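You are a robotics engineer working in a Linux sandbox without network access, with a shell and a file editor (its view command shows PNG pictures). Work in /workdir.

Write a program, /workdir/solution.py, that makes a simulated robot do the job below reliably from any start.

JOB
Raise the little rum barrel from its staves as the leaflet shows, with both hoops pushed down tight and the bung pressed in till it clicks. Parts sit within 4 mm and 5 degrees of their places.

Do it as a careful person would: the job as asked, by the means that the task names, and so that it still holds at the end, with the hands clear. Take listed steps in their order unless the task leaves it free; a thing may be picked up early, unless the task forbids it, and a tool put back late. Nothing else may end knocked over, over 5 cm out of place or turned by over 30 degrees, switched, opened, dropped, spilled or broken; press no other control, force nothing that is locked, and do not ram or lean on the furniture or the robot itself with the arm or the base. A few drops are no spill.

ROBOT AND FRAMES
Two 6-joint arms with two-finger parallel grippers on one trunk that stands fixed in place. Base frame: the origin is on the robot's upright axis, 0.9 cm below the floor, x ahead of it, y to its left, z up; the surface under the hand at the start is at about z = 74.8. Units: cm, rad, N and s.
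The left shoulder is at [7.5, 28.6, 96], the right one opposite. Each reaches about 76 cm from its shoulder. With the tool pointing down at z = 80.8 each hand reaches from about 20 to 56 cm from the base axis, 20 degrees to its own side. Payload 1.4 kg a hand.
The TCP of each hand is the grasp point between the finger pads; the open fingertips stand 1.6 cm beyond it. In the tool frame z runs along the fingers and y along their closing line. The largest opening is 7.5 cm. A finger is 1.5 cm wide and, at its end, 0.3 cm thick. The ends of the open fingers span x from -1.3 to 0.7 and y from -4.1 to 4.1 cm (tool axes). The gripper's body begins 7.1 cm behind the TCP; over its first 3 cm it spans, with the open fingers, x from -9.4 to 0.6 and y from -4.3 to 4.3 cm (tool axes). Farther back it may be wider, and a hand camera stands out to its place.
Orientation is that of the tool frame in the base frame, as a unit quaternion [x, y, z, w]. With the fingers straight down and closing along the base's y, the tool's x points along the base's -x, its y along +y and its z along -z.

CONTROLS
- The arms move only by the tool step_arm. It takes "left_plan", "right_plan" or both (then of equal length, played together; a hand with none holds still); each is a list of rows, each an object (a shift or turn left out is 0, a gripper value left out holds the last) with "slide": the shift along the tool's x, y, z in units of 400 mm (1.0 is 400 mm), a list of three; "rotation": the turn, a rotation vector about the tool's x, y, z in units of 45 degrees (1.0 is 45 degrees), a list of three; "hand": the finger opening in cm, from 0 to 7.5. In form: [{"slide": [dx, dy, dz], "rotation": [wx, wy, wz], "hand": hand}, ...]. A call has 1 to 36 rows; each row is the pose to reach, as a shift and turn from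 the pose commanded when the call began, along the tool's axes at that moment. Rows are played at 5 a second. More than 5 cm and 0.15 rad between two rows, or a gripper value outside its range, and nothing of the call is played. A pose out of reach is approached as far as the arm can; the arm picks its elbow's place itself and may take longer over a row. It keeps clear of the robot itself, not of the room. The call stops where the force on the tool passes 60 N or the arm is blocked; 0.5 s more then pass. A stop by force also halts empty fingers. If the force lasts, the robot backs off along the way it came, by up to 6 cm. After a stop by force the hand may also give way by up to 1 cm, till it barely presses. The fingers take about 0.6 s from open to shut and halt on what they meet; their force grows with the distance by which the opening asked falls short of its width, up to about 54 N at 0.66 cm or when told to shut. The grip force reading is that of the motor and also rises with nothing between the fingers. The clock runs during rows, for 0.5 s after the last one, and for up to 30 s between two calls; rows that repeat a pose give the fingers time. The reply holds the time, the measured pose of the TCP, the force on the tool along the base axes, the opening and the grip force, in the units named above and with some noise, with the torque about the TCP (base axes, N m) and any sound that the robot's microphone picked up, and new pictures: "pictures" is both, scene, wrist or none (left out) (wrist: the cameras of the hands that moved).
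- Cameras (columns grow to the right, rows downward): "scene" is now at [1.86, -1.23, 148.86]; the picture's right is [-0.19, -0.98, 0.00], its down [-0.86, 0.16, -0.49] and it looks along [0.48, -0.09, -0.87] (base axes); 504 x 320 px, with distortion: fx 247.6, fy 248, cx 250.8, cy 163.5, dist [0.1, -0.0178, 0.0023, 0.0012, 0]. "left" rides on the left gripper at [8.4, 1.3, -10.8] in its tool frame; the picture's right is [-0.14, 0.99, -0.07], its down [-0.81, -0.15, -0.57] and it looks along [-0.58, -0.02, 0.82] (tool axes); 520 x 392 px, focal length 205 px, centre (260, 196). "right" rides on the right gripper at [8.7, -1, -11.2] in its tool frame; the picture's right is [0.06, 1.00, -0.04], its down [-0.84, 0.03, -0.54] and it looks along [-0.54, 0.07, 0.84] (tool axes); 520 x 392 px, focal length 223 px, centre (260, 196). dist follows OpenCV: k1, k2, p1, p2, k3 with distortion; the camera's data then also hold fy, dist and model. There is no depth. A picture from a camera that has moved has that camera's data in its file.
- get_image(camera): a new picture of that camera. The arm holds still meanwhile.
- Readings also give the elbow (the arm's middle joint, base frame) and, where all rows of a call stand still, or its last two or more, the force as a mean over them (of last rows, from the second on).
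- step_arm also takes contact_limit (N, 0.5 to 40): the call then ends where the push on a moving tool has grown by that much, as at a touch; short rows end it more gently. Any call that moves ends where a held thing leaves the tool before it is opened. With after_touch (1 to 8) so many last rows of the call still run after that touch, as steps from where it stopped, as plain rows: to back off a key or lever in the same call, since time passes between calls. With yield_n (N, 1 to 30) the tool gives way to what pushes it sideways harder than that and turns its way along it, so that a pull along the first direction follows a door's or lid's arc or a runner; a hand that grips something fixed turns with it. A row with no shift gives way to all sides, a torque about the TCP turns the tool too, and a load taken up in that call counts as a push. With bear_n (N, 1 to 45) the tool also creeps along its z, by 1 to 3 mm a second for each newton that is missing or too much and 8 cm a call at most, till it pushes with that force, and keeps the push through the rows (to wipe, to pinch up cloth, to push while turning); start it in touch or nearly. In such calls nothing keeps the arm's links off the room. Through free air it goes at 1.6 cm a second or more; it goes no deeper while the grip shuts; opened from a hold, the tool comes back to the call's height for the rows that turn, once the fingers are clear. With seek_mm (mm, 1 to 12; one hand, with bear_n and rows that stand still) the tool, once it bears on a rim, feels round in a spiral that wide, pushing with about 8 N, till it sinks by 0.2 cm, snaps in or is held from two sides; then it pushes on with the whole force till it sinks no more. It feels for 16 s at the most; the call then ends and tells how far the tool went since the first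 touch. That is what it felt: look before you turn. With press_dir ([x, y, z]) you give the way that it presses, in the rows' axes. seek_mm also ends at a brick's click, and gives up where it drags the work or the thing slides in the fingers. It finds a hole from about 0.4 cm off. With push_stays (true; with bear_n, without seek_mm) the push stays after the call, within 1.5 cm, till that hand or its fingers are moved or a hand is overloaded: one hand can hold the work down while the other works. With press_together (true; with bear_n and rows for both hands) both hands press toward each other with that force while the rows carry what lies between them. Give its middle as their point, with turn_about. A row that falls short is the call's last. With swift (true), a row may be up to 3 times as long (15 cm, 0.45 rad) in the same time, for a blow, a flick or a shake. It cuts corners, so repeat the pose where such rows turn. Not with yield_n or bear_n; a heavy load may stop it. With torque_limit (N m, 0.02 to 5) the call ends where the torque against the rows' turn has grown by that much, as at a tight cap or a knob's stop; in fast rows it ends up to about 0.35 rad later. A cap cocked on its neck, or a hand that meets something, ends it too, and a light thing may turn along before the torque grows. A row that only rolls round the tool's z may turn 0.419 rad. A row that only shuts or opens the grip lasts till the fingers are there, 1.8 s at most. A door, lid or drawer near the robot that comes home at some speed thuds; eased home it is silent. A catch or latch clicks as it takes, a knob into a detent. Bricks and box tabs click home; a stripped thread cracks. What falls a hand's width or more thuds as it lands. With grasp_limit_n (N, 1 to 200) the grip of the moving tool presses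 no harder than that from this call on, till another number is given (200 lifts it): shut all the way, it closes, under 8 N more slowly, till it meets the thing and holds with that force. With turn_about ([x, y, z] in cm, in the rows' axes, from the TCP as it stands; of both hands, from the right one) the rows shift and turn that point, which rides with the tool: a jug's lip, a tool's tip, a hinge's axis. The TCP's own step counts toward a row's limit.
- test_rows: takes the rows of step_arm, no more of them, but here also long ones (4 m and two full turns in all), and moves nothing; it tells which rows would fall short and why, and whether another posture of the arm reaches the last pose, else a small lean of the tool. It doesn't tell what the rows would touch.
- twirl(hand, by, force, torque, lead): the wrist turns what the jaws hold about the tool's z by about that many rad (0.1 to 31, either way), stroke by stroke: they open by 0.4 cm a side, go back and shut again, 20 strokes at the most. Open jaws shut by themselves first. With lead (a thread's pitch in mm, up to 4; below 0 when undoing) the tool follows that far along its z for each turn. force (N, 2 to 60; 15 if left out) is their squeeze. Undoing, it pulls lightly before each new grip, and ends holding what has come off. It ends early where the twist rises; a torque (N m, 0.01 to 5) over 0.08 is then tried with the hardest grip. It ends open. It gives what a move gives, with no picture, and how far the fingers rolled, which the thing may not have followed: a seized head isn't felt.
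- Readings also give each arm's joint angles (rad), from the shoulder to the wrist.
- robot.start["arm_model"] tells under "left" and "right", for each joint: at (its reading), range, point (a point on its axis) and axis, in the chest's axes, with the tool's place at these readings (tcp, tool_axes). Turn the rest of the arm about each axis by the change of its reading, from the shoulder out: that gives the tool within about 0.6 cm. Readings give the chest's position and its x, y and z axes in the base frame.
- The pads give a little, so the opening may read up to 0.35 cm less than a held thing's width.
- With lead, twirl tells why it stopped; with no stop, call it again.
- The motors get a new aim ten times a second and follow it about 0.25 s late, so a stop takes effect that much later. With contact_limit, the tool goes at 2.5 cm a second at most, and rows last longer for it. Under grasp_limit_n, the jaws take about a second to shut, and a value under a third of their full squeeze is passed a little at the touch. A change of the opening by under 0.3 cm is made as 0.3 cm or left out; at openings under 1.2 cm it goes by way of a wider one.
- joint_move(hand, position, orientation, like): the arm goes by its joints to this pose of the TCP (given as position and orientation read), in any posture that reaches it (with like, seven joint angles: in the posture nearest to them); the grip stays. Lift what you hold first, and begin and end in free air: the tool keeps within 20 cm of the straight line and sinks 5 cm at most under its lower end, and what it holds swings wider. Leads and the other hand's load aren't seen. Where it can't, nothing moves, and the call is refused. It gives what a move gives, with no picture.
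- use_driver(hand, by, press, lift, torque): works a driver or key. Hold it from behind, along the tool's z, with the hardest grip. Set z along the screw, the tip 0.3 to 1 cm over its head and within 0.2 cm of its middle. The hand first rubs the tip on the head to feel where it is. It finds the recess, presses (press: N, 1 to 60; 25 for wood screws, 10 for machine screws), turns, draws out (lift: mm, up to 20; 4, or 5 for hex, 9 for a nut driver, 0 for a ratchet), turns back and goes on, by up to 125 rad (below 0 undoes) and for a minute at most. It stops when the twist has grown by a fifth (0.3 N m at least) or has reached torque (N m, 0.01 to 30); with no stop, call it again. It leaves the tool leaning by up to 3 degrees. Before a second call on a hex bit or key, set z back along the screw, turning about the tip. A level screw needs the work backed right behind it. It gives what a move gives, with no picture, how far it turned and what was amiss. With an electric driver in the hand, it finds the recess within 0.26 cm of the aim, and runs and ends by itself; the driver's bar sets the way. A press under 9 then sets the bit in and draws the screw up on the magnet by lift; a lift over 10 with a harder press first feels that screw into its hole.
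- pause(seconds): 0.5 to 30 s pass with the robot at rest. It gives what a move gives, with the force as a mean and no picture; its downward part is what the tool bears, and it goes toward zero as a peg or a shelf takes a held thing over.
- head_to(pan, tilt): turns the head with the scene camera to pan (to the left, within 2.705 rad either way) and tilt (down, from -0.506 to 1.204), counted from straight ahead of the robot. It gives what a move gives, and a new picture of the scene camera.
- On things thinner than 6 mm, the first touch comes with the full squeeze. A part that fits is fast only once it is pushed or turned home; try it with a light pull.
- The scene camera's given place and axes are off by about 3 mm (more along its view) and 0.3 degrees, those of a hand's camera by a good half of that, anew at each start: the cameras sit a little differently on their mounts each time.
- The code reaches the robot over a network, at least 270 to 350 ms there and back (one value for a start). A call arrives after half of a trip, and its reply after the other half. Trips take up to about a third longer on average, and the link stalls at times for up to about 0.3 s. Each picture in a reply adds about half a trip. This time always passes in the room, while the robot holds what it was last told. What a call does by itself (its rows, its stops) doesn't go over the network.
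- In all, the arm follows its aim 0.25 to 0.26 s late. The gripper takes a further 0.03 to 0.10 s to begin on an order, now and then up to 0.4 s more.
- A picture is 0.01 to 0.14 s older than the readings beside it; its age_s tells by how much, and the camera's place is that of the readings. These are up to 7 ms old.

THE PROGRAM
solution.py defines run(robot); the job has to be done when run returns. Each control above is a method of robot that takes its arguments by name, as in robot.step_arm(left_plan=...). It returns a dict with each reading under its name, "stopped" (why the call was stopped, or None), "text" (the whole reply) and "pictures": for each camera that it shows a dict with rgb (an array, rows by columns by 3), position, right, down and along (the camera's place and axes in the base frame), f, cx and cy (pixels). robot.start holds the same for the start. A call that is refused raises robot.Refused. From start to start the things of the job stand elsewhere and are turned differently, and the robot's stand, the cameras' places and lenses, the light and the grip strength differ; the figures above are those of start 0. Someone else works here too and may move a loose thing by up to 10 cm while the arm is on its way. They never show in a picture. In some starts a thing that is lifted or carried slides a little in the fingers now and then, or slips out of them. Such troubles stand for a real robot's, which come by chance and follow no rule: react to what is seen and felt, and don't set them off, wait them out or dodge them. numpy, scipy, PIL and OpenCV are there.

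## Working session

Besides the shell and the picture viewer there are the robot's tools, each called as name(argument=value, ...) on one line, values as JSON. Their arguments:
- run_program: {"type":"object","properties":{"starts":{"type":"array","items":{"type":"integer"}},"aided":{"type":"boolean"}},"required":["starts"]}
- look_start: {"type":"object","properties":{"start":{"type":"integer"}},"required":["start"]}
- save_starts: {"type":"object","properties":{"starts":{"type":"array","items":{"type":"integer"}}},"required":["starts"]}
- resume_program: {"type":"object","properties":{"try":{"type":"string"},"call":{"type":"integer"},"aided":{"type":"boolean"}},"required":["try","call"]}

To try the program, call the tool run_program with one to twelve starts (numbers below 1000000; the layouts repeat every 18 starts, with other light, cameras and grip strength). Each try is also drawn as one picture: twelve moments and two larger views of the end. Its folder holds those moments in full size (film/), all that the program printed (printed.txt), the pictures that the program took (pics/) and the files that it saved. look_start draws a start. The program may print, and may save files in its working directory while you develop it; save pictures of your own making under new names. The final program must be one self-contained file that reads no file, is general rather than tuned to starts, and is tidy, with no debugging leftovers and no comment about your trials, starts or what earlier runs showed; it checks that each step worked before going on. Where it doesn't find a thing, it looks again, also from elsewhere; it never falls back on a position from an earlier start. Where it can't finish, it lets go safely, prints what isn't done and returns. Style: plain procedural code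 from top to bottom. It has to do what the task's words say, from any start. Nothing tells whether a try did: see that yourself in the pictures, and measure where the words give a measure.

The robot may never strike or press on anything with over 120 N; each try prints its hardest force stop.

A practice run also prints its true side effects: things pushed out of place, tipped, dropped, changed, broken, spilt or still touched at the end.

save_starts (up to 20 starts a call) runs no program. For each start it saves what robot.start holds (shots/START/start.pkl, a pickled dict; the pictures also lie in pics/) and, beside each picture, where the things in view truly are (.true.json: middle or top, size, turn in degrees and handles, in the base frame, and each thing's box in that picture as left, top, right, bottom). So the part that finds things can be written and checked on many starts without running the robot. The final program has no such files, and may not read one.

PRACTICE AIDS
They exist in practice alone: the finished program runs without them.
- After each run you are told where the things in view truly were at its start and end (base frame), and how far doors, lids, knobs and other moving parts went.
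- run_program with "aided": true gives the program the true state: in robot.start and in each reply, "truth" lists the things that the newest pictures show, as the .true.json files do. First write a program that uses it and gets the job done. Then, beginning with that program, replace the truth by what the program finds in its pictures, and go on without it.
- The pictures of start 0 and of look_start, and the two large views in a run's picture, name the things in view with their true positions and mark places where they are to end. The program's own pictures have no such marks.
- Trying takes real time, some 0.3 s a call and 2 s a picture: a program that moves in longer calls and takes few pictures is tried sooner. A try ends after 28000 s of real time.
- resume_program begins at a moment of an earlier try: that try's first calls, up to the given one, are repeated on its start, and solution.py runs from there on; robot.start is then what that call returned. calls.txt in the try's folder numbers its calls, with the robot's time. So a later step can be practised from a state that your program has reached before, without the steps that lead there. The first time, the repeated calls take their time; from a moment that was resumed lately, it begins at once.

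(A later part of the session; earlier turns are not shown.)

```bash
cd /workdir && cat src/3_calibration.py src/4_vision.py src/5_fitting.py
```

```text
# ---------------------------------------------------------------- where the arms truly are

LAG = np.array([3.5, 12, 9, 8, 8, 7]) / 1000      # how far friction keeps each joint short of its command
PLAY = np.array([2.0, 3, 3, 3, 3, 4]) / 1000      # spread of each joint about the arm's error model
# Spread of the error model's terms: per joint an offset, a gain, sag, backlash under gravity and backlash by the
# way it last moved, and its play at this moment; then the turn and shift of the camera on its bracket.
ERROR_SPREAD = np.r_[0.02, 0.02, 0.02, 0.05, 0.05, 0.05, [0.005] * 6, [0.008] * 6, [0.003] * 6,
                     0.003, [0.0005] * 5, PLAY, [0.004] * 3, [0.15] * 3]
PLAY_TERMS = np.arange(30, 36)
ARM_TERMS = {"left": np.arange(0, 42), "right": np.arange(42, 84)}      # places in the world's covariance
SIZE_TERM = 84
ROUGH_TABLE = 74.8
AREA = np.array([[8.0, -75.0], [88.0, 75.0]])     # where things are looked for


def read_pose(reply, hand):
    return pose(Rotation.from_quat(reply[hand + "_orientation"]).as_matrix(), reply[hand + "_position"])


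def read_camera(picture):
    left, _, right = np.linalg.svd(np.c_[picture["right"], picture["down"], picture["along"]])
    return pose(left @ right, picture["position"])


def new_world(robot):
    """All that the program believes about the arms and the things, with one covariance over all of it."""
    things = [{"kind": kind, "T": None, "terms": SIZE_TERM + 1 + 6 * number + np.arange(6), "seat": None}
              for number, kind in enumerate(KINDS)]
    w = {"robot": robot, "things": things, "size": 1.0, "arms": {}, "dice": np.random.default_rng(0),
         "doubt": np.diag(np.r_[ERROR_SPREAD, ERROR_SPREAD, 0.008, np.ones(6 * len(things))] ** 2)}
    for hand in HANDS:
        T = read_pose(robot.start, hand)
        w["arms"][hand] = {"command": T, "adrift": True, "read": joints_for(hand, T), "way": np.zeros(6), "held": None,
                           "mount": inverse(T) @ read_camera(robot.start["pictures"][hand]),
                           "errors": np.zeros(len(ERROR_SPREAD))}
    note_readings(w, robot.start)
    return w


def forget(w, terms, spread, kept=0.0):
    w["doubt"][terms] *= kept
    w["doubt"][:, terms] *= kept
    w["doubt"][terms, terms] += np.square(spread)


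def note_readings(w, reply):
    for hand, arm in w["arms"].items():
        if hand + "_opening" in reply:
            q, arm["opening"] = joints_for(hand, read_pose(reply, hand)), max(reply[hand + "_opening"], 0.0)
        elif hand in reply["pictures"]:
            q = joints_for(hand, read_camera(reply["pictures"][hand]) @ inverse(arm["mount"]))
        else:
            continue
        kept = np.exp(-norm(q - arm["read"]) / 0.5 - min(norm(q - arm["read"]) / 0.1, 0.15))
        forget(w, ARM_TERMS[hand][PLAY_TERMS], PLAY * np.sqrt(1.02 - kept ** 2), kept)
        arm["errors"][PLAY_TERMS] *= kept
        arm["way"] = np.clip(arm["way"] + (q - arm["read"]) / 0.003, -1, 1)
        arm["read"] = q
    carry_along(w)


def carry_along(w):
    for hand, arm in w["arms"].items():
        if arm["held"]:
            arm["held"]["T"] = tool(w, hand) @ arm["grip"]


def error_terms(hand, q, way):
    """The matrix that gives the joints' errors in this posture from the terms of the error model."""
    T, points, axes = arm_frames(hand, q)
    weights = [(1, 15.0, (points[1] + points[2]) / 2), (2, 10.0, (points[2] + points[3]) / 2),
               (3, 4.5, (points[3] + points[4]) / 2 - 2 * SIDE[hand] * axes[4]),
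               (4, 4.0, points[4] + 2 * T[:3, 2]), (5, 6.0, apply(T, [-3.5, 0, -9]))]
    torque = sum((np.arange(6) <= link) * dot(np.cross(centre - points, -weight * EZ), axes)
                 for link, weight, centre in weights) / 100
    return np.hstack([np.eye(6), np.diag(q - [0.4, 0.4, 1.4, 1.0, 1.57, 0]), np.diag(torque / [1, 6, 4, 1.5, 1.5, 1]),
                      np.diag(np.tanh(torque / 0.05)), np.diag(way), np.eye(6), np.zeros((6, 6))])


def joint_errors(w, hand, q, way=None):
    """What has to be added to the joint readings q."""
    arm = w["arms"][hand]
    return error_terms(hand, q, arm["way"] if way is None else way) @ arm["errors"]


def joints(w, hand):
    return w["arms"][hand]["read"] + joint_errors(w, hand, w["arms"][hand]["read"])


def tool(w, hand):
    return tool_pose(hand, joints(w, hand))


def mount(w, hand):
    return nudged(w["arms"][hand]["mount"], w["arms"][hand]["errors"][-6:])


def camera_slopes(w, view):
    """How a view's camera pose changes with the arm's error terms, and with its joints."""
    hand = view["hand"]
    T = view["T"] @ inverse(mount(w, hand))
    by_joints = jacobian(hand, joints_for(hand, T), view["T"][:3, 3])
    by_errors = by_joints @ view["terms"]
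    by_errors[:, -6:] = np.kron(np.eye(2), T[:3, :3])
    return by_errors, by_joints


def plan_view(view, image, height, cell):
    """The image as it would look from straight above if all that it shows lay at this height."""
    camera = np.array([[view["f"], 0, view["centre"][0]], [0, view["f"], view["centre"][1]], [0, 0, 1]])
    to_table = np.array([[0, cell, AREA[0, 0]], [cell, 0, AREA[0, 1]], [0, 0, height], [0, 0, 1]])
    warp = camera @ inverse(view["T"])[:3] @ to_table
    rows, columns = ((AREA[1] - AREA[0]) / cell).astype(int)
    plan = cv2.warpPerspective(image, warp, (columns, rows), flags=cv2.INTER_LINEAR | cv2.WARP_INVERSE_MAP)
    plan[warp[2, 0] * np.arange(columns) + warp[2, 1] * np.arange(rows)[:, None] + warp[2, 2] < 1] = 0
    return plan


def landmarks(view):
    """Distinct spots on and near the table: their rays, rough places and descriptions."""
    cell = 0.15
    light = tones(view["smooth"])[..., 0]
    light = plan_view(view, light, ROUGH_TABLE, cell)
    seen = plan_view(view, view["open"], ROUGH_TABLE, cell)
    detail = seen * (light - cv2.blur(light * seen, (25, 25)) / (cv2.blur(seen * np.float32(1), (25, 25)) + 1e-3))
    detail /= np.sqrt(cv2.blur(detail ** 2, (25, 25)) + 0.03 ** 2)
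    detail = np.clip(128 + 45 * detail, 0, 255).astype(np.uint8)
    sift = cv2.SIFT_create(contrastThreshold=0.03, enable_precise_upscale=True)
    keys = {key.pt: key for key in sift.detect(detail, cv2.erode(seen, np.ones((13, 13))))}.values()
    keys = [cv2.KeyPoint(*key.pt, max(key.size, 3.5), 0) for key in sorted(keys, key=lambda key: -key.response)[:900]]
    keys, marks = sift.compute(detail, keys)
    places = np.array([[AREA[0, 0] + cell * key.pt[1], AREA[0, 1] + cell * key.pt[0], ROUGH_TABLE] for key in keys])
    ahead = apply(inverse(view["T"]), places)
    return ahead / ahead[:, 2:], places, np.sqrt(marks / marks.sum(1, keepdims=True))


def matched_rays(views):
    """Spots that two views have in common: the two views' numbers and the ray in each."""
    spots, found = [landmarks(view) for view in views], []
    for i, (rays_i, places_i, marks_i) in enumerate(spots):
        for j, (rays_j, places_j, marks_j) in enumerate(spots[:i]):
            unlike = np.where(norm(places_i[:, None] - places_j) < 12, 2 - 2 * marks_i @ marks_j.T, 2)
            best, two = unlike.argmin(1), np.partition(unlike, 1, 1)
            sure = (two[:, 0] < 0.65 * np.minimum(two[:, 1], 0.4)) & (unlike.argmin(0)[best] == np.arange(len(best)))
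            found += [(i, j, rays_i[k], rays_j[best[k]]) for k in np.flatnonzero(sure)]
    return [np.array(column) for column in zip(*found)]


def ray_misfit(first, second, ray_a, ray_b):
    """For pairs of rays from cameras with these poses: by how many pixels they miss each other, and where."""
    a, b = (first[:, :3, :3] @ ray_a[..., None])[..., 0], (second[:, :3, :3] @ ray_b[..., None])[..., 0]
    base = second[:, :3, 3] - first[:, :3, 3]
    plane_a, plane_b, both = np.cross(base, a), np.cross(base, b), np.cross(a, b)
    miss = 210 * dot(a, plane_b) / np.sqrt(dot(plane_a, plane_a) + dot(plane_b, plane_b) + 2)
    return miss, first[:, :3, 3] + a * (dot(plane_b, both) / (dot(both, both) + 1e-9))[:, None]


def calibrate(w, views):
    """Finds both arms' errors, the views' true poses and the table's height from what the views have in common."""
    first, second, ray_a, ray_b = matched_rays(views)
    blue = [bluish(view) for view in views]
    count, terms = len(views), len(ERROR_SPREAD)
    spread = np.r_[ERROR_SPREAD, ERROR_SPREAD, np.tile(PLAY, count), 100.0]
    spread[PLAY_TERMS] = spread[terms + PLAY_TERMS] = 1e-5
    state, rows = np.zeros(len(spread)), np.arange(len(first))
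    for blur in (12, 12, 8, 5, 3, 2, 1.5, 1, 1, 0.7, 0.7, 0.5, 0.5, 0.5, 0.5, 0.5):
        chain = np.zeros((6 * count + 1, len(state)))
        chain[-1, -1] = 1
        for k, view in enumerate(views):
            hand, own = view["hand"], slice(2 * terms + 6 * k, 2 * terms + 6 * k + 6)
            shared = slice(HANDS.index(hand) * terms, (HANDS.index(hand) + 1) * terms)
            w["arms"][hand]["errors"] = state[shared].copy()
            view["T"] = tool_pose(hand, view["read"] + view["terms"] @ state[shared] + state[own]) @ mount(w, hand)
            chain[6 * k:6 * k + 6, shared], chain[6 * k:6 * k + 6, own] = camera_slopes(w, view)
        cameras = np.array([view["T"] for view in views])
        miss, spot = ray_misfit(cameras[first], cameras[second], ray_a, ray_b)
        slope = np.zeros((2, len(rows), 6 * count + 1))
        slope[1, :, -1] = -1
        for axis, step in enumerate(1e-5 * np.eye(6)):
            moved = np.array([nudged(camera, step) for camera in cameras])
            for which, pair in ((first, (moved[first], cameras[second])), (second, (cameras[first], moved[second]))):
                new_miss, new_spot = ray_misfit(*pair, ray_a, ray_b)
                slope[:, rows, 6 * which + axis] = 1e5 * np.array([new_miss - miss, new_spot[:, 2] - spot[:, 2]])
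        weight = (blur / (blur ** 2 + miss ** 2)) ** 2
        wide = norm(cameras[first, :3, 3] - cameras[second, :3, 3]) > 10
        flat = wide & (abs(miss) < blur) & (abs(spot - [48, 0, 75]) < [28, 60, 4]).all(1)
        for k, view in enumerate(views):
            flat[first == k] &= sample(blue[k], pixels(view, ray_a[first == k])) > 0
        table = np.median(spot[flat, 2]) if flat.any() else np.nan
        rise = np.where(flat, spot[:, 2] - table, 0)
        level = flat * (blur <= 1) * (0.25 / (0.25 ** 2 + rise ** 2)) ** 2
        slope, weight = slope.reshape(2 * len(rows), -1), np.r_[weight, level]
        doubt = np.linalg.inv(chain.T @ (slope.T * weight @ slope) @ chain + np.diag(spread ** -2))
        state -= doubt @ (chain.T @ (slope.T @ (weight * np.r_[miss, rise])) + state / spread ** 2)
    w["doubt"][:SIZE_TERM, :SIZE_TERM] = 2 * doubt[:SIZE_TERM, :SIZE_TERM]
    w["table"] = table
    return flat.sum() >= 10


# ---------------------------------------------------------------- pictures

CONTRAST = np.array([1.0, 2.0, 2.0], np.float32)
# Each paint's tones, counted from those of the table, and their spread.
PALETTE, PALETTE_SPREAD = np.array([[[-0.03, 0.00, 0.00], [0.20, 0.05, 0.05]], [[-0.25, 0.45, 0.43], [0.27, 0.07, 0.20]],
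                                    [[-0.78, 0.33, 0.20], [0.18, 0.06, 0.12]], [[-0.65, 0.09, 0.02], [0.28, 0.06, 0.05]],
                                    [[-0.60, 0.38, 0.22], [0.33, 0.11, 0.15]], [[0.12, 0.28, 0.36], [0.28, 0.07, 0.12]],
                                    [[-1.10, 0.20, 0.05], [0.30, 0.07, 0.06]], [[0.35, 0.19, 0.16], [0.22, 0.06, 0.07]]],
                                   np.float32).transpose(1, 0, 2)


def rays(view, spots):
    return np.concatenate([(spots - view["centre"]) / view["f"], np.ones(spots.shape[:-1] + (1,))], -1)


def pixels(view, points):
    """Where points, given in the camera's frame, lie in the picture."""
    return points[..., :2] / np.maximum(points[..., 2:], 0.01) * view["f"] + view["centre"]


def sample(image, spots):
    """The image's values at these spots; zero outside it."""
    flat = np.clip(spots.reshape(-1, 2), -9, 9999).astype(np.float32)
    sheet = np.pad(flat, ((0, 256 - len(flat) % 256), (0, 0))).reshape(-1, 256, 2)
    values = cv2.remap(image, sheet, None, cv2.INTER_LINEAR).reshape((-1,) + image.shape[2:])
    return values[:len(flat)].reshape(spots.shape[:-1] + image.shape[2:])


def tones(rgb):
    """Lightness, redness and yellowness, as logarithms."""
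    red, green, blue = np.moveaxis(np.log(rgb + np.float32(10)), -1, 0)
    return np.stack([(red + green + blue) / 3, red - green, green - blue], -1)


def new_view(w, hand, picture):
    arm = w["arms"][hand]
    view = {"hand": hand, "rgb": np.ascontiguousarray(picture["rgb"], np.uint8), "f": picture["f"],
            "centre": np.array([picture["cx"], picture["cy"]]) - 0.5, "T": tool(w, hand) @ mount(w, hand),
            "read": arm["read"], "terms": error_terms(hand, arm["read"], arm["way"])}
    view["open"] = np.ones(view["rgb"].shape[:2], np.uint8)
    for quad in apply(inverse(mount(w, hand)), gripper_shape(arm["opening"])["quads"]):
        outline = np.concatenate([quad + share * (np.roll(quad, 1, 0) - quad) for share in np.arange(0, 1, 0.1)])
        outline = outline[outline[:, 2] > 0.5]
        if len(outline):
            cv2.fillConvexPoly(view["open"], cv2.convexHull(pixels(view, outline).astype(np.int32)), 0)
    view["smooth"] = cv2.GaussianBlur(view["rgb"].astype(np.float32), (0, 0), 0.6)
    view["clear"] = cv2.erode(view["open"], np.ones((5, 5)), borderValue=0)
    other = OTHER[hand]
    centres, radii = arm_balls(other, joints(w, other), 0)
    for centre, radius in zip(apply(inverse(view["T"]), centres[-13:]), radii[-13:]):
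        if centre[2] > radius:
            ball = pixels(view, centre + radius * unit(np.transpose(grid(*[[-1, -0.4, 0.4, 1]] * 3))))
            cv2.fillConvexPoly(view["clear"], cv2.convexHull(ball.astype(np.int32)), 0)
    view["other hand"] = turned_faces(view, gripper_shape(w["arms"][other]["opening"]), tool(w, other), 1.0)
    return view


def bluish(view):
    """Where the picture is bluer than the grey gripper in it."""
    tone = tones(view["smooth"])
    warmth = (tone - np.median(tone[view["open"] == 0], 0)) @ [0, 1, 1]
    return (cv2.blur((warmth < -0.12).astype(np.float32), (7, 7)) > 0.8).astype(np.uint8) * view["open"]


def likeness(w, view):
    """For each pixel and paint, from 0 to 255: how much the pixel looks like that paint."""
    if "like" not in view:
        tone = tones(view["smooth"]) - w["arms"][view["hand"]]["table tone"]
        like = np.array([np.exp(-0.3 * dot(*[(tone - mean) / spread] * 2)) for mean, spread in zip(PALETTE, PALETTE_SPREAD)])
        view["like"] = (255 * like / (like.max(0) + 0.03)).astype(np.uint8)
        view["like"][PAPER] = cv2.morphologyEx(cv2.medianBlur(view["like"][PAPER], 5), cv2.MORPH_CLOSE, np.ones((25, 25)))
    return view["like"]


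# ---------------------------------------------------------------- fitting shapes to the edges in pictures

def turned_faces(view, shape, T, size):
    """A body's faces that are turned to the camera: their outlines in the picture, planes and paints."""
    T = inverse(view["T"]) @ T
    quads, normal = apply(T, size * shape["quads"].reshape(-1, 3)).reshape(-1, 4, 3), shape["normal"] @ T[:3, :3].T
    reach = dot(normal, quads[:, 0] + quads[:, 2]) / 2
    front = (reach < 0) & (quads[..., 2].min(1) > 1)
    return pixels(view, quads[front]), normal[front] / reach[front, None], shape["paint"][front]


def faces_in_view(w, view, things, more=None):
    faces = [turned_faces(view, SHAPES[thing["kind"]], thing["T"], w["size"]) for thing in things]
    return [np.concatenate(column) for column in zip(more or view["other hand"], *faces)]


def first_hits(view, faces, spots):
    """Depth and paint of the nearest face behind each spot of the picture."""
    depth, seen = np.full(len(spots), np.inf), np.full(len(spots), TABLE)
    low, high = faces[0].min(1).astype(np.float32), faces[0].max(1).astype(np.float32)
    near = np.flatnonzero(((low < spots.max(0, initial=0)) & (high > spots.min(0, initial=9999))).all(1))
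    u, v = spots.astype(np.float32).T[..., None]
    spot, face = np.nonzero((u > low[near, 0]) & (u < high[near, 0]) & (v > low[near, 1]) & (v < high[near, 1]))
    outline, plane, paint = (column[near[face]] for column in faces)
    x, y = (outline - spots[spot, None]).T
    inside = np.flatnonzero((x * np.roll(y, -1, 0) <= y * np.roll(x, -1, 0) + 1e-6).all(0))
    distance = 1 / dot(plane[inside], rays(view, spots[spot[inside]]))
    order = np.argsort(-distance)
    depth[spot[inside][order]], seen[spot[inside][order]] = distance[order], paint[inside][order]
    return depth, seen


def edge_matches(w, view, faces, thing, reach):
    """For the points of a thing's edges that the view should show: the picture's edges within reach across them."""
    shape, T = SHAPES[thing["kind"]], inverse(view["T"]) @ thing["T"]
    points = apply(T, w["size"] * shape["edge"])
    facing = dot((shape["normal"] @ T[:3, :3].T)[shape["edge faces"]], points) < 0
    spots = pixels(view, points)
    keep = np.flatnonzero(((facing[0] != facing[1]) | (facing[0] & shape["crease"])) & (points[:, 2] > 2)
                          & (sample(view["clear"], spots) > 0))
    if len(keep) < 4:
        return None
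    along = unit(pixels(view, points[keep] + 0.01 * shape["edge way"][keep] @ T[:3, :3].T) - spots[keep])
    points, spots, across = points[keep], spots[keep], along @ [[0, 1], [-1, 0]]
    depth, paint = (column.reshape(2, -1) for column in first_hits(view, faces, np.r_[spots - 0.3 * across, spots + 0.3 * across]))
    keep = (depth.max(0) > points[:, 2] - 0.25) & (paint < BRASS).all(0)
    if keep.sum() < 4:
        return None
    points, spots, along, across, paint = points[keep], spots[keep], along[keep], across[keep], paint[:, keep]
    steps = np.arange(-reach - 1.5, reach + 1.6, 0.5)
    line = spots[:, None] + steps[:, None] * across[:, None]
    colour = sum(sample(view["smooth"], line + side * along[:, None]) for side in (-1.2, 0, 1.2)) / 3
    sharp = norm(colour[:, 2:] - colour[:, :-2])
    tone = tones(colour) * CONTRAST
    jump = tone[:, 4:] - tone[:, :-4]
    palette = PALETTE * CONTRAST
    plain = (paint[0] == paint[1]) | (paint == STEEL).any(0) & (paint != OAK).all(0)
    agree = np.where(plain[:, None], 0.6, np.clip(0.4 + dot(unit(jump), unit(palette[paint[1]] - palette[paint[0]])[:, None]), 0, 1))
    before, here, after = sharp[:, :-2], sharp[:, 1:-1], sharp[:, 2:]
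    quality = dot(jump, jump) / (dot(jump, jump) + 0.2 ** 2) * agree * (here > before) * (here >= after)
    quality *= sample(view["clear"], line[:, 2:-2])
    offset = steps[2:-2] + 0.25 * (after - before) / np.maximum(2 * here - before - after, abs(after - before) + 1e-6)
    best = np.argsort(-quality, 1)[:, :4]
    pull = np.c_[across, -dot(across, points[:, :2]) / points[:, 2]] * (view["f"] / points[:, 2:]) @ view["T"][:3, :3].T
    lever = apply(view["T"], points) - thing["T"][:3, 3]
    return {"offset": np.take_along_axis(offset, best, 1), "quality": np.take_along_axis(quality, best, 1),
            "by thing": np.c_[np.cross(lever, pull), pull], "by size": dot(lever, pull),
            "by camera": -np.c_[np.cross(points @ view["T"][:3, :3].T, pull), pull], "plain": plain,
            "trust": np.full(len(points), 1 / (2 + len(points) / 25)), "spots": spots}


def joined(matches):
    return {name: np.concatenate([match[name] for match in matches]) for name in matches[0]}


def best_change(found, slope, stiffness, drift, reach):
    """The change that lays the edge points on the picture's edges, its covariance, and how well each point fits."""
    change = np.zeros(len(drift))
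    for blur in np.geomspace(reach / 2.5, max(reach / 6, 0.5), 5):
        miss = found["offset"] - (slope @ change)[:, None]
        chance = found["quality"] * np.exp(-0.5 * (miss / blur / 1.3) ** 2)
        share = chance / (chance.sum(1, keepdims=True) + 0.15) * found["trust"][:, None] / blur ** 2
        doubt = np.linalg.inv(slope.T * share.sum(1) @ slope + stiffness)
        change += doubt @ (slope.T @ dot(share, miss) - stiffness @ (drift + change))
    return change, doubt, chance.max(1)


def support(plain, fits):
    """The share of a thing's edges that the pictures show where they should be; faint edges count less."""
    weight = np.where(plain, 0.25, 1.0)
    return dot(weight, np.minimum(fits / 0.4, 1)) / (weight.sum() + 1)


def settle(w, views, thing, others, reaches, spread):
    """Moves a thing to where its edges fit the views best, and gives their support there."""
    first, share = thing["T"], 0.0
    rest = [faces_in_view(w, view, others) for view in views]
    for reach in reaches:
        matches = [edge_matches(w, view, faces_in_view(w, view, [thing], faces), thing, reach)
                   for view, faces in zip(views, rest)]
        if not any(matches):
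            return 0.0
        found = joined([match for match in matches if match])
        change, _, fits = best_change(found, found["by thing"], np.diag(spread ** -2), difference(thing["T"], first), reach)
        thing["T"], share = nudged(thing["T"], change), support(found["plain"], fits)
    return share


def holder(w, thing):
    return next((hand for hand in HANDS if w["arms"][hand]["held"] is thing), None)


def thing_slopes(w, thing, count):
    """How a thing's pose changes with the world's terms; those of a held thing are its pose in the hand."""
    slopes, hand = np.zeros((6, count)), holder(w, thing)
    slopes[:, thing["terms"]] = np.eye(6)
    if hand:
        arm = w["arms"][hand]
        slopes[:, thing["terms"]] = np.kron(np.eye(2), tool(w, hand)[:3, :3])
        slopes[:, ARM_TERMS[hand]] = jacobian(hand, joints(w, hand), thing["T"][:3, 3]) @ error_terms(hand, arm["read"], arm["way"])
    return slopes


def fit_world(w, views, reaches, play, distance):
    """Corrects the arms' errors, the parts' size and the poses of all things within this distance of the cameras.

    Each thing is left with the number of its edge points in view and with their support."""
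    own = len(w["doubt"])
    count = own + 6 * len(views)
    stiffness = np.diag(np.r_[np.zeros(own), np.tile(play, len(views)) ** -2])
    stiffness[:own, :own] = np.linalg.inv(w["doubt"])
    drift = np.zeros(count)
    for reach in reaches:
        matches, slopes, moves = [], [], np.zeros((len(views), 6, count))
        for number, view in enumerate(views):
            moves[number][:, ARM_TERMS[view["hand"]]], moves[number][:, own + 6 * number + np.arange(6)] = camera_slopes(w, view)
            near = [thing for thing in known(w) if thing["kind"] != "leaflet" and in_sight(view, thing, distance)]
            faces = faces_in_view(w, view, near)
            for thing in near:
                match = edge_matches(w, view, faces, thing, reach)
                if match:
                    matches.append(match | {"owner": np.full(len(match["trust"]), thing["terms"][0])})
                    slopes.append(match["by camera"] @ moves[number] + match["by thing"] @ thing_slopes(w, thing, count))
                    slopes[-1][:, SIZE_TERM] = match["by size"]
        for thing in w["things"]:
            thing["shown"], thing["support"] = 0, 0.0
        if not matches:
            return
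        found = joined(matches)
        change, doubt, fits = best_change(found, np.concatenate(slopes), stiffness, drift, reach)
        drift += change
        w["doubt"] = (doubt + doubt.T)[:own, :own] / 2
        w["size"] *= 1 + change[SIZE_TERM]
        for view, move in zip(views, moves):
            view["T"] = nudged(view["T"], move @ change)
        for hand, arm in w["arms"].items():
            arm["errors"] += change[ARM_TERMS[hand]]
            if arm["held"]:
                arm["grip"] = nudged(arm["grip"], change[arm["held"]["terms"]])
        for thing in known(w):
            its = found["owner"] == thing["terms"][0]
            thing["T"] = nudged(thing["T"], change[thing["terms"]])
            thing["shown"], thing["support"] = its.sum(), support(found["plain"][its], fits[its])
        carry_along(w)


def in_sight(view, thing, distance):
    middle, radius = apply(inverse(view["T"]), thing["T"][:3, 3]), SHAPES[thing["kind"]]["radius"]
    return norm(middle) < distance and (abs(middle[:2]) < middle[2] * view["centre"] / view["f"] + 1.5 * radius).all()
```

```bash
cd /workdir && cat src/6_finding.py src/7_moving.py
```

```text
# ---------------------------------------------------------------- finding the things

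STAVES = ("oak stave", "tap stave")
KINDS = (["foot", "leaflet"] + ["stave block"] * 2 + ["head"] + ["oak stave"] * 8
         + ["bung block", "wide hoop", "small hoop", "bung"])
SYMMETRY = {"foot": 8, "head": 8, "bung block": 4, "stave block": 2, "wide hoop": 36, "small hoop": 36, "bung": 36}
END_FOR_END = spin(EX, np.pi)
CELL = 0.5
IN_SHADE = np.array([STEEL, WALNUT, FELT, FELT, FELT, WALNUT, FELT, PAPER])     # what each paint may look like there
LEVEL, ANY_WAY = np.array([0.01, 0.01, 0.15, 1.2, 1.2, 0.15]), np.array([0.2, 0.2, 0.15, 0.8, 0.8, 0.6])


def known(w, *but):
    return [thing for thing in w["things"] if thing["T"] is not None and not any(thing is other for other in but)]


def the(w, kind):
    return next(thing for thing in w["things"] if thing["kind"] == kind)


def skin(w, thing):
    return apply(thing["T"], w["size"] * SHAPES[thing["kind"]]["skin"])


def find_table(w, views):
    """Notes the table's tone in each camera, and for each cell of the plan how far inside the table's edge it is."""
    for hand, arm in w["arms"].items():
        seen = [plan_view(view, tones(view["smooth"]), w["table"], 1.0)[plan_view(view, bluish(view), w["table"], 1.0) > 0]
                for view in views if view["hand"] == hand]
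        arm["table tone"] = np.median(np.concatenate(seen), 0)
    bare = layer(views, [likeness(w, view)[TABLE] * view["clear"] for view in views], w["table"]) > 0.4
    _, patches, facts, _ = cv2.connectedComponentsWithStats(cv2.morphologyEx(bare.astype(np.uint8), cv2.MORPH_OPEN, np.ones((3, 3))))
    top = np.zeros(bare.shape, np.uint8)
    cv2.fillConvexPoly(top, cv2.convexHull(cv2.findNonZero(np.uint8((patches > 0) & (facts[patches, -1] > 300)))), 1)
    w["inside"] = CELL * (cv2.distanceTransform(top, cv2.DIST_L2, 5) - cv2.distanceTransform(1 - top, cv2.DIST_L2, 5))


def inside_table(w, points):
    return sample(w["inside"] + 99, (points[..., 1::-1] - AREA[0, ::-1]) / CELL) - 99


def layer(views, images, height):
    """The mean, from 0 to 1, of what the views' images show at each cell of the plan at this height."""
    total, count = sum(plan_view(view, cv2.merge([image, 255 * view["clear"]]), height, CELL).astype(np.float32)
                       for view, image in zip(views, images)).transpose(2, 0, 1)
    return total / (count + 100)


def painted(w, view, things):
    """The paint that each pixel of the view should show."""
    outlines, planes, paints = faces_in_view(w, view, things)
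    image = np.full(view["clear"].shape, TABLE, np.uint8)
    for face in np.argsort(dot(planes, rays(view, outlines.mean(1)))):
        cv2.fillConvexPoly(image, np.round(outlines[face]).astype(np.int32), int(paints[face]))
    return image


def unexplained(w, view, things, covered):
    """The view's likeness to each paint and, as a last layer, the pixels that these things don't account for.

    Where they may be covered, they account only for the pixels that have their colour."""
    like, paint = likeness(w, view), painted(w, view, things)
    done = paint != TABLE
    if covered:
        done &= (np.take_along_axis(like, np.minimum(paint, PAPER)[None], 0)[0] > 60) | (paint > PAPER)
    free = view["clear"] > cv2.morphologyEx(np.uint8(done), cv2.MORPH_CLOSE, np.ones((5, 5)))
    return np.r_[np.where(free, like, np.minimum(like, 70) * view["clear"]), free[None]]


def probes(w, kind, turn, count):
    """Points on the side of a thing that is up when it is turned so, with their normals, paints and weights."""
    shape = SHAPES[kind]
    normal, paint = shape["normal"][shape["skin face"]], shape["paint"][shape["skin face"]]
    usable = (paint < BRASS) & (True if turn is None else (normal @ turn[2] > 0.1) & (shape["skin"] @ turn[2] < 8.5))
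    paints = np.unique(paint[usable])
    picks = [w["dice"].choice(np.flatnonzero(usable & (paint == one)), count // len(paints)) for one in paints]
    weight = np.concatenate([np.full(len(pick), np.sqrt(np.sum(usable & (paint == one)))) for one, pick in zip(paints, picks)])
    picks = np.concatenate(picks)
    return w["size"] * shape["skin"][picks], normal[picks], paint[picks], weight / weight.sum()


def attitudes(kind):
    """The ways in which such a thing may lie: its turn, and how far above the table."""
    if kind in STAVES:
        return [(spin(EY, np.pi / 2 + pitch) @ spin(EZ, roll), lift) for roll in (0, -0.6, 0.6, -1.2, 1.2, -1.9, 1.9, np.pi)
                for pitch, lift in ((0, 0), (0, 1.5), (0, 3), (0.2, 0), (0.2, 1.5), (0.4, 0))]
    if kind.endswith("block"):
        return [(pose(), 0), (spin(EY, np.pi / 2), 0), (spin(EY, np.pi), 0)]
    return [(pose(), 0)]


def rough_places(w, views, images, kind, count):
    """The poses on the table at which the colours in all views agree best with such a thing."""
    paints = [paint for paint in np.unique(SHAPES[kind]["paint"]) if paint < BRASS]
    heights = np.arange(0, 8.5, 0.75)
    volume = np.pad([[layer(views, [image[paint] for image in images], w["table"] + height) for height in heights]
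                     for paint in paints], ((0, 0), (0, 0), (60, 60), (60, 60)))
    steps = np.array(volume.strides) // volume.itemsize
    likely = cv2.dilate(volume.max((0, 1))[60:-60, 60:-60], np.ones((27, 27) if kind in HOOPS else (7, 7))) > 0.4
    cells = np.argwhere(likely & (w["inside"] > (-6 if kind == "leaflet" else 0.5)))
    cells = cells[(cells % (1 if SYMMETRY.get(kind, 1) > 8 else 2) == 0).all(1)]
    best, poses = np.zeros(len(cells)), np.zeros((len(cells), 4, 4))
    for attitude, lift in attitudes(kind):
        body = apply(attitude, w["size"] * SHAPES[kind]["skin"])
        points, _, paint, weight = probes(w, kind, attitude[:3, :3], 120 if kind == "leaflet" else 36)
        points = apply(attitude, points)
        beside = np.repeat(points, 8, 0) + 2 * unit(w["dice"].normal(size=(8 * len(points), 3)) * [1, 1, 0])
        beside = w["dice"].choice(beside[cKDTree(body[:, :2]).query(beside[:, :2])[0] > 0.6], len(points) // 2)
        points, weight = np.r_[points, beside], np.r_[weight, np.full(len(beside), -0.6 / len(beside))]
        paint = np.searchsorted(paints, np.r_[paint, np.full(len(beside), paint[weight.argmax()])])
        for yaw in np.arange(0, 2 * np.pi / (SYMMETRY.get(kind, 1) if attitude[2, 2] ** 2 > 0.9 else 1) - 0.01, np.pi / 18):
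            T = shift(0, 0, lift - body[:, 2].min()) @ spin(EZ, yaw)
            x, y, z = np.round(apply(T, points) / [CELL, CELL, heights[1]]).astype(int).T
            score = volume.ravel()[((cells + 60) @ steps[2:])[:, None] + np.c_[paint, z.clip(0, len(heights) - 1), x, y] @ steps] @ weight.astype(np.float32)
            poses[score > best], best = T @ attitude, np.maximum(score, best)
    poses[:, :3, 3] += np.c_[AREA[0] + CELL * cells, np.full(len(cells), w["table"])]
    return list(poses[peaks(cells, best, 0.15, count)])


def peaks(cells, scores, least, count):
    chosen = []
    while len(chosen) < count and scores.max(initial=0) > least:
        chosen.append(scores.argmax())
        scores = scores * (norm(cells - cells[chosen[-1]]) * CELL > 3)
    return chosen


def standing_places(w, views, images):
    """Poses of staves that seem to stand on end."""
    wood = [image[[OAK, CHAR, WALNUT, FELT]].max(0) for image in images]
    tall = np.mean([cv2.dilate(layer(views, wood, w["table"] + height), np.ones((2, 2))) for height in (4, 7, 10, 13)], 0)
    cells, probe, places = np.argwhere(w["inside"] > 2), probes(w, "oak stave", None, 160), []
    for cell in cells[peaks(cells, (tall - 0.5 * cv2.blur(tall, (21, 21)))[w["inside"] > 2], 0.42, 3)]:
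        yaw, out, aside = grid(np.arange(0, 6.2, 0.3), [-0.3, 0.5, 1.3], [-1, 0, 1])
        poses = shift(*AREA[0] + CELL * cell, w["table"] + 8.2) @ spin(EZ, yaw) @ shift(out, aside)
        scores = colour_scores(w, views, images, "oak stave", poses, probe)
        places += [poses[scores.argmax()]] if scores.max() > 0.3 else []
    return places


def colour_scores(w, views, images, kind, poses, probe):
    """For each pose, from 0 to 1: how well the pictures show the thing's paints there, and other ones around it."""
    shape, turns = SHAPES[kind], poses[:, :3, :3].transpose(0, 2, 1)
    points, normals, paint, weight = probe
    rim = np.linspace(0, len(shape["edge"]) - 1, 100).astype(int)
    rim_normals = shape["normal"][shape["edge faces"][:, rim]]
    points = apply(poses, np.r_[points, w["size"] * shape["edge"][rim] + 0.5 * unit(rim_normals.sum(0))]).astype(np.float32)
    normals, rim_normals = (normals @ turns).astype(np.float32), (rim_normals[:, None] @ turns).astype(np.float32)
    paint = np.r_[paint, shape["paint"][shape["edge faces"][0, rim]]]
    shaded = np.where(np.pad(normals[..., 2] < 0.45, ((0, 0), (0, 100))), IN_SHADE[paint], paint)
    sums = np.array([[0], [0.05], [1], [2]]) + np.zeros(len(poses))
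    for view, image in zip(views, images):
        sight = points - view["T"][:3, 3].astype(np.float32)
        u, v = np.moveaxis(np.clip(pixels(view, sight @ view["T"][:3, :3].astype(np.float32)) + 0.5, 0,
                                   np.array(image.shape[:0:-1]) - 1).astype(int), -1, 0)
        like, clear = np.maximum(image[paint, v, u], image[shaded, v, u]) / np.float32(255), image[-1, v, u]
        shown = np.maximum(-dot(unit(sight[:, :-100]), normals), 0) * np.maximum(clear[:, :-100], 0.15)
        outline = np.not_equal(*(dot(rim_normals, sight[:, -100:]) < 0)) * clear[:, -100:]
        sums += [shown * np.where(clear, like, 0.3)[:, :-100] @ weight, shown @ weight, dot(outline, like[:, -100:]), outline.sum(1)]
    return sums[0] / sums[1] * (1 - 0.7 * sums[2] / sums[3])


def search_colours(w, views, images, thing, spread):
    """Moves a thing, by about this spread, to where its colours fit best. Gives that score."""
    probe = probes(w, thing["kind"], None, 160)
    middle, scatter = np.zeros(6), np.eye(6)
    for _ in range(8):
        tries = w["dice"].multivariate_normal(middle, scatter, 80)
        poses = pose(spin(tries[:, :3] * spread[:3])[:, :3, :3] @ thing["T"][:3, :3], thing["T"][:3, 3] + tries[:, 3:] * spread[3:])
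        scores = colour_scores(w, views, images, thing["kind"], poses, probe)
        good = tries[np.argsort(0.002 * dot(tries, tries) - scores)[:12]]
        middle, scatter = good.mean(0), 0.8 * (good - middle).T @ (good - middle) / len(good) + 0.1 * scatter
    thing["T"] = nudged(thing["T"], middle * spread)
    return scores.max()


def views_of(views, point, count):
    """The numbers of the views that show this place best."""
    around = point + 4 * np.transpose(grid([-1, 0, 1], [-1, 0, 1], [0]))
    merit = np.array([sample(view["clear"], pixels(view, apply(inverse(view["T"]), around))).mean()
                      / norm(view["T"][:3, 3] - point) for view in views])
    return [k for k in np.argsort(-merit)[:count] if merit[k] >= 0.3 * merit.max()]


def overlap(w, thing, other):
    """The share of a thing's skin that lies on the other's."""
    return np.mean(cKDTree(skin(w, other)).query(skin(w, thing)[::5], distance_upper_bound=0.5)[0] < 0.5)


def try_place(w, views, images, kind, T, others, spread):
    """Fits such a thing from this rough pose on. Its merit tells how well colours and edges bear it out."""
    guess = {"kind": kind, "T": T}
    chosen = views_of(views, T[:3, 3], 7)
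    views, images = [views[k] for k in chosen], [images[k] for k in chosen]
    guess["colour"] = search_colours(w, views, images, guess, spread)
    others = [other for other in others if norm(other["T"][:3, 3] - T[:3, 3]) < 25]
    guess["support"] = settle(w, views, guess, others, (16, 10, 5) if kind == "leaflet" else (8, 5, 3, 2), spread)
    guess["merit"] = (guess["colour"] + 2 * guess["support"]) / 3 + 0.2 * (kind == "leaflet")
    return guess


def find_things(w, views, kinds=KINDS):
    """Looks in these views for all things whose place is not known."""
    for kind in dict.fromkeys(kinds):
        lost = [thing for thing in w["things"] if thing["T"] is None and thing["kind"].replace("tap", "oak") == kind]
        if not lost:
            continue
        images = [unexplained(w, view, known(w), kind != "bung") for view in views]
        places = rough_places(w, views, images, kind, len(lost) + 3)
        if kind in STAVES:
            places += standing_places(w, views, images)
        if kind == "leaflet":
            places = [T @ pose(np.eye(3) * scale / w["size"]) for T in places[:2] for scale in (1.0, 1.05, 1.1)]
        places += [thing["was"] @ shift(*step * (EZ if kind in STAVES else EY)) for thing in lost if "was" in thing
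                   for step in (0, -2.5, 2.5)]
        guesses = []
        for T in places:
            if kind == "leaflet" or sum(guess["merit"] > 0.72 for guess in guesses) < len(lost):
                guess = try_place(w, views, images, kind, T, known(w), ANY_WAY if kind in STAVES else LEVEL)
                twins = [other for other in guesses + known(w) if overlap(w, guess, other) > 0.3]
                if all(guess["merit"] > twin.get("merit", np.inf) for twin in twins):
                    guesses = [other for other in guesses if not any(other is twin for twin in twins)] + [guess]
        guesses.sort(key=lambda guess: -guess["merit"])
        w["dbg"].append((kind, [(g["colour"], g["support"], g.get("margin", 0)) for g in guesses]))  # DEV
        for thing, guess in zip(lost, guesses):
            if guess["merit"] > 0.5:
                thing["T"] = guess["T"]
                forget(w, thing["terms"], [0.02] * 3 + [0.3] * 3)


def check_ends(w, views, thing):
    """Turns the belief about a stave end for end if it fits better so. Tells by how much the better way fits better."""
    views = [views[k] for k in views_of(views, thing["T"][:3, 3], 7)]
    others = [other for other in known(w, thing) if norm(other["T"][:3, 3] - thing["T"][:3, 3]) < 25]
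    ways = [{"kind": thing["kind"], "T": thing["T"] @ turn} for turn in (pose(), END_FOR_END)]
    same, turned = (settle(w, views, way, others, (4, 2, 2), ANY_WAY / 3) for way in ways)
    if turned > same:
        put(w, thing, ways[1]["T"], ANY_WAY / 6)
    return abs(same - turned)


def put(w, thing, T, spread):
    """Believes the thing to be at this pose, give or take the spread."""
    thing["T"], hand = T, holder(w, thing)
    forget(w, thing["terms"], spread)
    if hand:
        w["arms"][hand]["grip"] = inverse(tool(w, hand)) @ T


def lose(thing):
    thing["was"], thing["T"], thing["seat"] = thing["T"], None, None


def find_tap(w, views):
    """Among the loose staves, marks the one on which the views show the glints of the tap."""
    staves = [thing for thing in known(w) if thing["kind"] in STAVES and thing["seat"] is None]
    ways = [(thing, thing["T"] @ turn) for thing in staves for turn in (pose(), END_FOR_END)]
    points = np.concatenate([apply(T, w["size"] * TAP_POINTS) for _, T in ways])
    total, count = 0.0, 0.7
    for view in views:
        behind, like = painted(w, view, known(w)), likeness(w, view) / np.float32(255)
        plain = view["clear"] * (cv2.morphologyEx(behind, cv2.MORPH_GRADIENT, np.ones((5, 5))) == 0)
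        glints = np.minimum(2.5 * cv2.morphologyEx(tones(view["smooth"])[..., 0], cv2.MORPH_GRADIENT, np.ones((5, 5))), 1)
        glints *= np.minimum(1.5 * like[[OAK, WALNUT, PINE]].max(0), 1)
        ahead = apply(inverse(view["T"]), points)
        spots = pixels(view, ahead)
        depth, paint = first_hits(view, faces_in_view(w, view, known(w)), spots)
        shown = sample(plain, spots) * ((depth > ahead[:, 2]) | (paint == BRASS)) * 30 / norm(ahead)
        total, count = total + shown * sample(glints, spots), count + shown
    sunk = (points[:, 2] < w["table"] - 0.5) & (inside_table(w, points) > 0)
    scores = (total / count - sunk).reshape(len(ways), -1).mean(1)
    w["dbg"].append(("tap", [np.sort(scores)[:-4:-1]]))  # DEV
    if scores.max() > 0.2:
        thing, T = ways[scores.argmax()]
        thing["kind"] = "tap stave"
        put(w, thing, T, ANY_WAY / 4)


def first_sight(w, views):
    """Finds the table, then the size that the parts come in, from the staves, and then everything."""
    find_table(w, views)
    find_things(w, views, ["oak stave"])
    forget(w, [SIZE_TERM], 0.05)
    fit_world(w, views, (8, 6, 4, 3), PLAY / 3, 45)
    for round_number in range(3):
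        for thing in known(w):
            if round_number == 0 or (thing["support"] < (0.55 if thing["kind"] in HOOPS else 0.73) and thing["kind"] != "leaflet"):
                lose(thing)
        if len(known(w)) < len(KINDS):
            find_things(w, views)
            fit_world(w, views, (4, 2), PLAY, 60)
    w["dbg"].append(("ends", [(check_ends(w, views, t), 0, 0) for t in known(w) if t["kind"] in STAVES]))
    find_tap(w, views)


# ---------------------------------------------------------------- keeping clear of things

AIR = 1.6          # clearance kept on the way from place to place
JOINT_WEIGHT = np.array([1.5, 1.5, 1.2, 0.8, 0.7, 0.5])
BALL_MARGIN = np.r_[np.tile(np.interp(FINGER_BALLS[:, 2], [-7, -1], [0.4, 0]), 2), [0.4] * len(PALM_BALLS), [1.0] * 10]


def scene_for(w, hand, opening=None, without=(), alone=False):
    """What this arm has to keep clear of, and what it carries."""
    arm, other = w["arms"][hand], w["arms"][OTHER[hand]]
    points = [skin(w, thing)[::4 if thing["kind"] == "leaflet" else 1]
              for thing in known(w, arm["held"], other["held"] if alone else None, *without)]
    points = np.concatenate(points + [np.zeros((1, 3))])
    scene = {"hand": hand, "opening": arm["opening"] if opening is None else opening, "load": np.zeros((0, 3)),
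             "points": cKDTree(points, balanced_tree=False),
             "other": None if alone else arm_balls(OTHER[hand], joints(w, OTHER[hand]), other["opening"])}
    return carrying(w, scene, arm["held"], arm["grip"]) if arm["held"] else scene


def carrying(w, scene, thing, in_hand):
    points = SHAPES[thing["kind"]]["edge"]
    return scene | {"load": apply(in_hand, w["size"] * points[np.linspace(0, len(points) - 1, 90).astype(int)])}


def clearance(w, scene, q):
    """For each posture: how far the arm and its load are from everything else, up to 3 cm."""
    q = np.reshape(q, (-1, 6))
    centres, radii = arm_balls(scene["hand"], q, scene["opening"])
    load = apply(tool_pose(scene["hand"], q), scene["load"])
    centres, radii = np.concatenate([centres, load], 1), np.r_[radii + BALL_MARGIN, np.zeros(load.shape[1])]
    x, y, z = np.moveaxis(centres, -1, 0)
    plate = np.hypot(np.maximum(x - 14.5, 0), np.maximum(abs(z - 85) - 5, 0))
    mast = np.hypot(np.maximum(x - 11, 0), np.maximum(abs(y) - 12, 0))
    gaps = np.minimum(np.minimum(plate, mast), z - w["table"])
    for group, reach in ((radii < 1, 4), (radii >= 1, 9)):
        gaps[:, group] = np.minimum(gaps[:, group], scene["points"].query(centres[:, group], eps=0.03, distance_upper_bound=reach)[0])
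    if scene["other"]:
        apart = cdist(centres.reshape(-1, 3), scene["other"][0]) - scene["other"][1]
        gaps = np.minimum(gaps, apart.min(1).reshape(gaps.shape))
    return np.minimum((gaps - radii).min(1), 3.0)


def joint_line(start, goal, step):
    return np.linspace(start, goal, int(norm((goal - start) * JOINT_WEIGHT) / step) + 2)


def tool_line(start, goal, step):
    change = difference(goal, start)
    shares = np.linspace(0, 1, int(max(norm(change[3:]), 15 * norm(change[:3])) / step) + 2)[1:]
    return np.array([nudged(start, share * change) for share in shares])


def plan_route(w, scene, start, goal):
    """Postures that lead from start to goal through free air, with any load kept over the table."""
    def air(q):
        if not len(scene["load"]):
            return clearance(w, scene, q)
        return np.minimum(clearance(w, scene, q), inside_table(w, apply(tool_pose(scene["hand"], q), scene["load"]).mean(1)) - 1)

    ends = air(np.array([start, goal])) - 0.15

    def passable(q):
        away = np.minimum(ends[0] + 4 * norm((q - start) * JOINT_WEIGHT), ends[1] + 4 * norm((q - goal) * JOINT_WEIGHT))
        return air(q) >= np.minimum(away, AIR)

    if passable(joint_line(start, goal, 0.05)).all():
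        return [start, goal]
    nodes = start + w["dice"].uniform(-0.4, 1.4, (500, 1)).clip(0, 1) * (goal - start)
    nodes += w["dice"].normal([0, -0.5, 0, 0, 0, 0], 1 / JOINT_WEIGHT, (500, 6)) * w["dice"].uniform(0.05, 0.6, (500, 1))
    nodes = nodes.clip(JOINT_LOW + 0.12, JOINT_HIGH - 0.12)
    nodes = np.r_[[start, goal], nodes[passable(nodes)]]
    lengths, checked = cdist(nodes * JOINT_WEIGHT, nodes * JOINT_WEIGHT) ** 1.3 + 0.15, set()
    for _ in range(250):
        before, route = dijkstra(lengths, indices=1, return_predecessors=True)[1], [0]
        while route[-1] != 1 and before[0] >= 0:
            route.append(before[route[-1]])
        for a, b in zip(route, route[1:]):
            if (a, b) not in checked and not passable(joint_line(nodes[a], nodes[b], 0.05)).all():
                lengths[[a, b]] += 0.03
                lengths[a, b] = lengths[b, a] = np.inf
                break
            checked.add((a, b))
        else:
            if route[-1] == 1:
                return nodes[route]
    raise RuntimeError("no free way for the %s arm" % scene["hand"])


def postures(w, hand, poses):
    """True joint angles for these tool poses, and how far the motors then are from their stops."""
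    q = joints_for(hand, poses)
    return q, joint_room(q - w["arms"][hand]["errors"][:6])


# ---------------------------------------------------------------- moving and looking

def play_rows(w, hand, commands, opening=None, **options):
    arm = w["arms"][hand]
    rows = [{"slide": (step[:3, 3] / 40).tolist(), "rotation": (Rotation.from_matrix(step[:3, :3]).as_rotvec() / EIGHTH).tolist()}
            for step in inverse(arm["command"]) @ commands]
    if opening is not None:
        rows[0]["hand"] = float(np.clip(opening, 0, 7.5))
    reply = w["robot"].step_arm(**{hand + "_plan": rows}, **options)
    note_readings(w, reply)
    dev_reply(w, hand, reply)  # DEV
    if reply["stopped"]:
        line = np.concatenate([tool_line(a, b, 0.1) for a, b in zip([arm["command"], *commands], commands)])
        commands = [line[norm(line[:, :3, 3] - reply[hand + "_position"]).argmin()]]
    arm["command"] = commands[-1]
    arm["adrift"] |= bool(reply["stopped"]) or "bear_n" in options
    return reply


def follow(w, hand, path, opening=None, **options):
    """Goes through these true postures, leading each joint by what its friction holds back."""
    arm = w["arms"][hand]
    at, way, commands = arm["read"], arm["way"], [arm["command"]]
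    for q in path:
        aim = q - joint_errors(w, hand, q - arm["errors"][:6], way)
        at, way = aim, np.clip(way + (aim - at) / 0.002, -1, 1)
        commands.extend(tool_line(commands[-1], tool_pose(hand, aim + LAG * way), 2.1))
    for first in range(1, len(commands), 36):
        reply = play_rows(w, hand, np.array(commands[first:first + 36]), opening, **options)
        if reply["stopped"]:
            break
    return reply


def glide(w, hand, *poses, step=0.7, **options):
    """Moves the tool along straight lines through these poses."""
    line = np.concatenate([tool_line(a, b, step) for a, b in zip((tool(w, hand),) + poses, poses)])
    path, room = postures(w, hand, line)
    if room.min() < -0.05:
        raise RuntimeError("out of the %s arm's reach" % hand)
    return follow(w, hand, path, **options)


def travel(w, hand, goal, opening=None):
    """Takes the arm to a posture through free air."""
    arm = w["arms"][hand]
    scene = scene_for(w, hand, max(opening or 0, arm["opening"]))
    route = plan_route(w, scene, joints(w, hand), goal)
    path = np.concatenate([joint_line(a, b, 0.075) for a, b in zip(route, route[1:])])
    if follow(w, hand, path, opening)["stopped"]:
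        raise RuntimeError("the %s arm was stopped on its way" % hand)
    if arm["adrift"]:
        set_command(w, hand, arm["command"])
    check_hold(w, hand)


def set_command(w, hand, T):
    """Gives the arm an absolute aim, from which later rows are counted."""
    try:
        reply = w["robot"].joint_move(hand=hand, position=T[:3, 3].tolist(),
                                      orientation=Rotation.from_matrix(T[:3, :3]).as_quat().tolist())
    except w["robot"].Refused as refusal:
        print("refused", refusal)  # DEV
        return False
    note_readings(w, reply)
    w["arms"][hand].update(command=read_pose(reply, hand) if reply["stopped"] else T, adrift=bool(reply["stopped"]))
    return not reply["stopped"]


def set_fingers(w, hand, opening, **options):
    return play_rows(w, hand, np.array([w["arms"][hand]["command"]] * 2), opening, **options)


def check_hold(w, hand):
    arm = w["arms"][hand]
    if arm["held"] and arm["width"] > 0.6 and arm["opening"] < 0.3:
        thing, arm["held"] = arm["held"], None
        lose(thing)
        raise RuntimeError("the %s slipped out of the %s hand" % (thing["kind"], hand))


def picture(w, hand):
    reply = w["robot"].get_image(camera=hand)
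    note_readings(w, reply)
    return new_view(w, hand, reply["pictures"][hand])


def look(w, *hands, reaches=(8, 4, 2)):
    """Takes pictures with these hands and corrects all beliefs by them."""
    views = [picture(w, hand) for hand in hands]
    for thing in known(w):
        forget(w, thing["terms"], np.repeat([0.015, 0.12] if holder(w, thing) else [0.002, 0.02], 3), 1.0)
    fit_world(w, views, reaches, PLAY / 4, 42)
    dev_look(w, views)  # DEV
    return views


def viewpoints(w, hand, point, distances, slopes):
    """Postures in which this hand's camera has the point in the free part of its picture, and the cameras' poses."""
    bearing, slope, distance, roll, aside = grid(np.arange(0, 6.2, 0.35), slopes, distances, np.arange(0, 6.2, 0.4), [-0.35, 0, 0.35])
    cameras = (shift(*point) @ spin(EZ, bearing) @ spin(EY, np.pi / 2 + slope) @ shift(0, 0, -distance) @ spin(EZ, roll)
               @ spin(EY, aside) @ spin(EX, -0.33))
    q, room = postures(w, hand, cameras @ inverse(mount(w, hand)))
    return q[room > 0.08], cameras[room > 0.08]


def first_clear(w, scene, q, cost, air):
    """The cheapest of these postures that has so much air around it."""
    order = np.argsort(cost)[:1500]
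    for first in range(0, len(order), 50):
        clear = clearance(w, scene, q[order[first:first + 50]]) >= air
        if clear.any():
            return q[order[first + clear.argmax()]]
    return None


def watch(w, hand, point, working, facing=0 * EX, slopes=(0.35, 0.6, 0.85)):
    """Takes this hand to where its camera sees the point while the other arm is in the working postures."""
    centres, radii = arm_balls(OTHER[hand], working, 4)
    centres, radii = centres[:, radii > 1].reshape(-1, 3), np.tile(radii[radii > 1], len(working))
    q, cameras = viewpoints(w, hand, point, (20, 24, 29, 35), slopes)
    sight = cameras[:, :3, 3] - point
    hidden = sum((cdist(point + share * sight, centres) < radii + 1).any(1) for share in (0.3, 0.45, 0.6, 0.8))
    alike = abs(unit(sight) @ unit((tool_pose(OTHER[hand], working[-1]) @ mount(w, OTHER[hand]))[:3, 3] - point))
    cost = norm(sight) / 12 + 2 * hidden + alike - 0.8 * unit(sight) @ facing + 0.15 * norm((q - joints(w, hand)) * JOINT_WEIGHT)
    scene = scene_for(w, hand)
    scene["other"] = (np.r_[scene["other"][0], centres, [point]], np.r_[scene["other"][1], radii + 2, 7])
    best = first_clear(w, scene, q, cost, 2.5)
    travel(w, hand, PARKED if best is None else best)


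PARKED = np.array([-0.45, -0.1, 1.6, 1.2, 1.57, 0])
```

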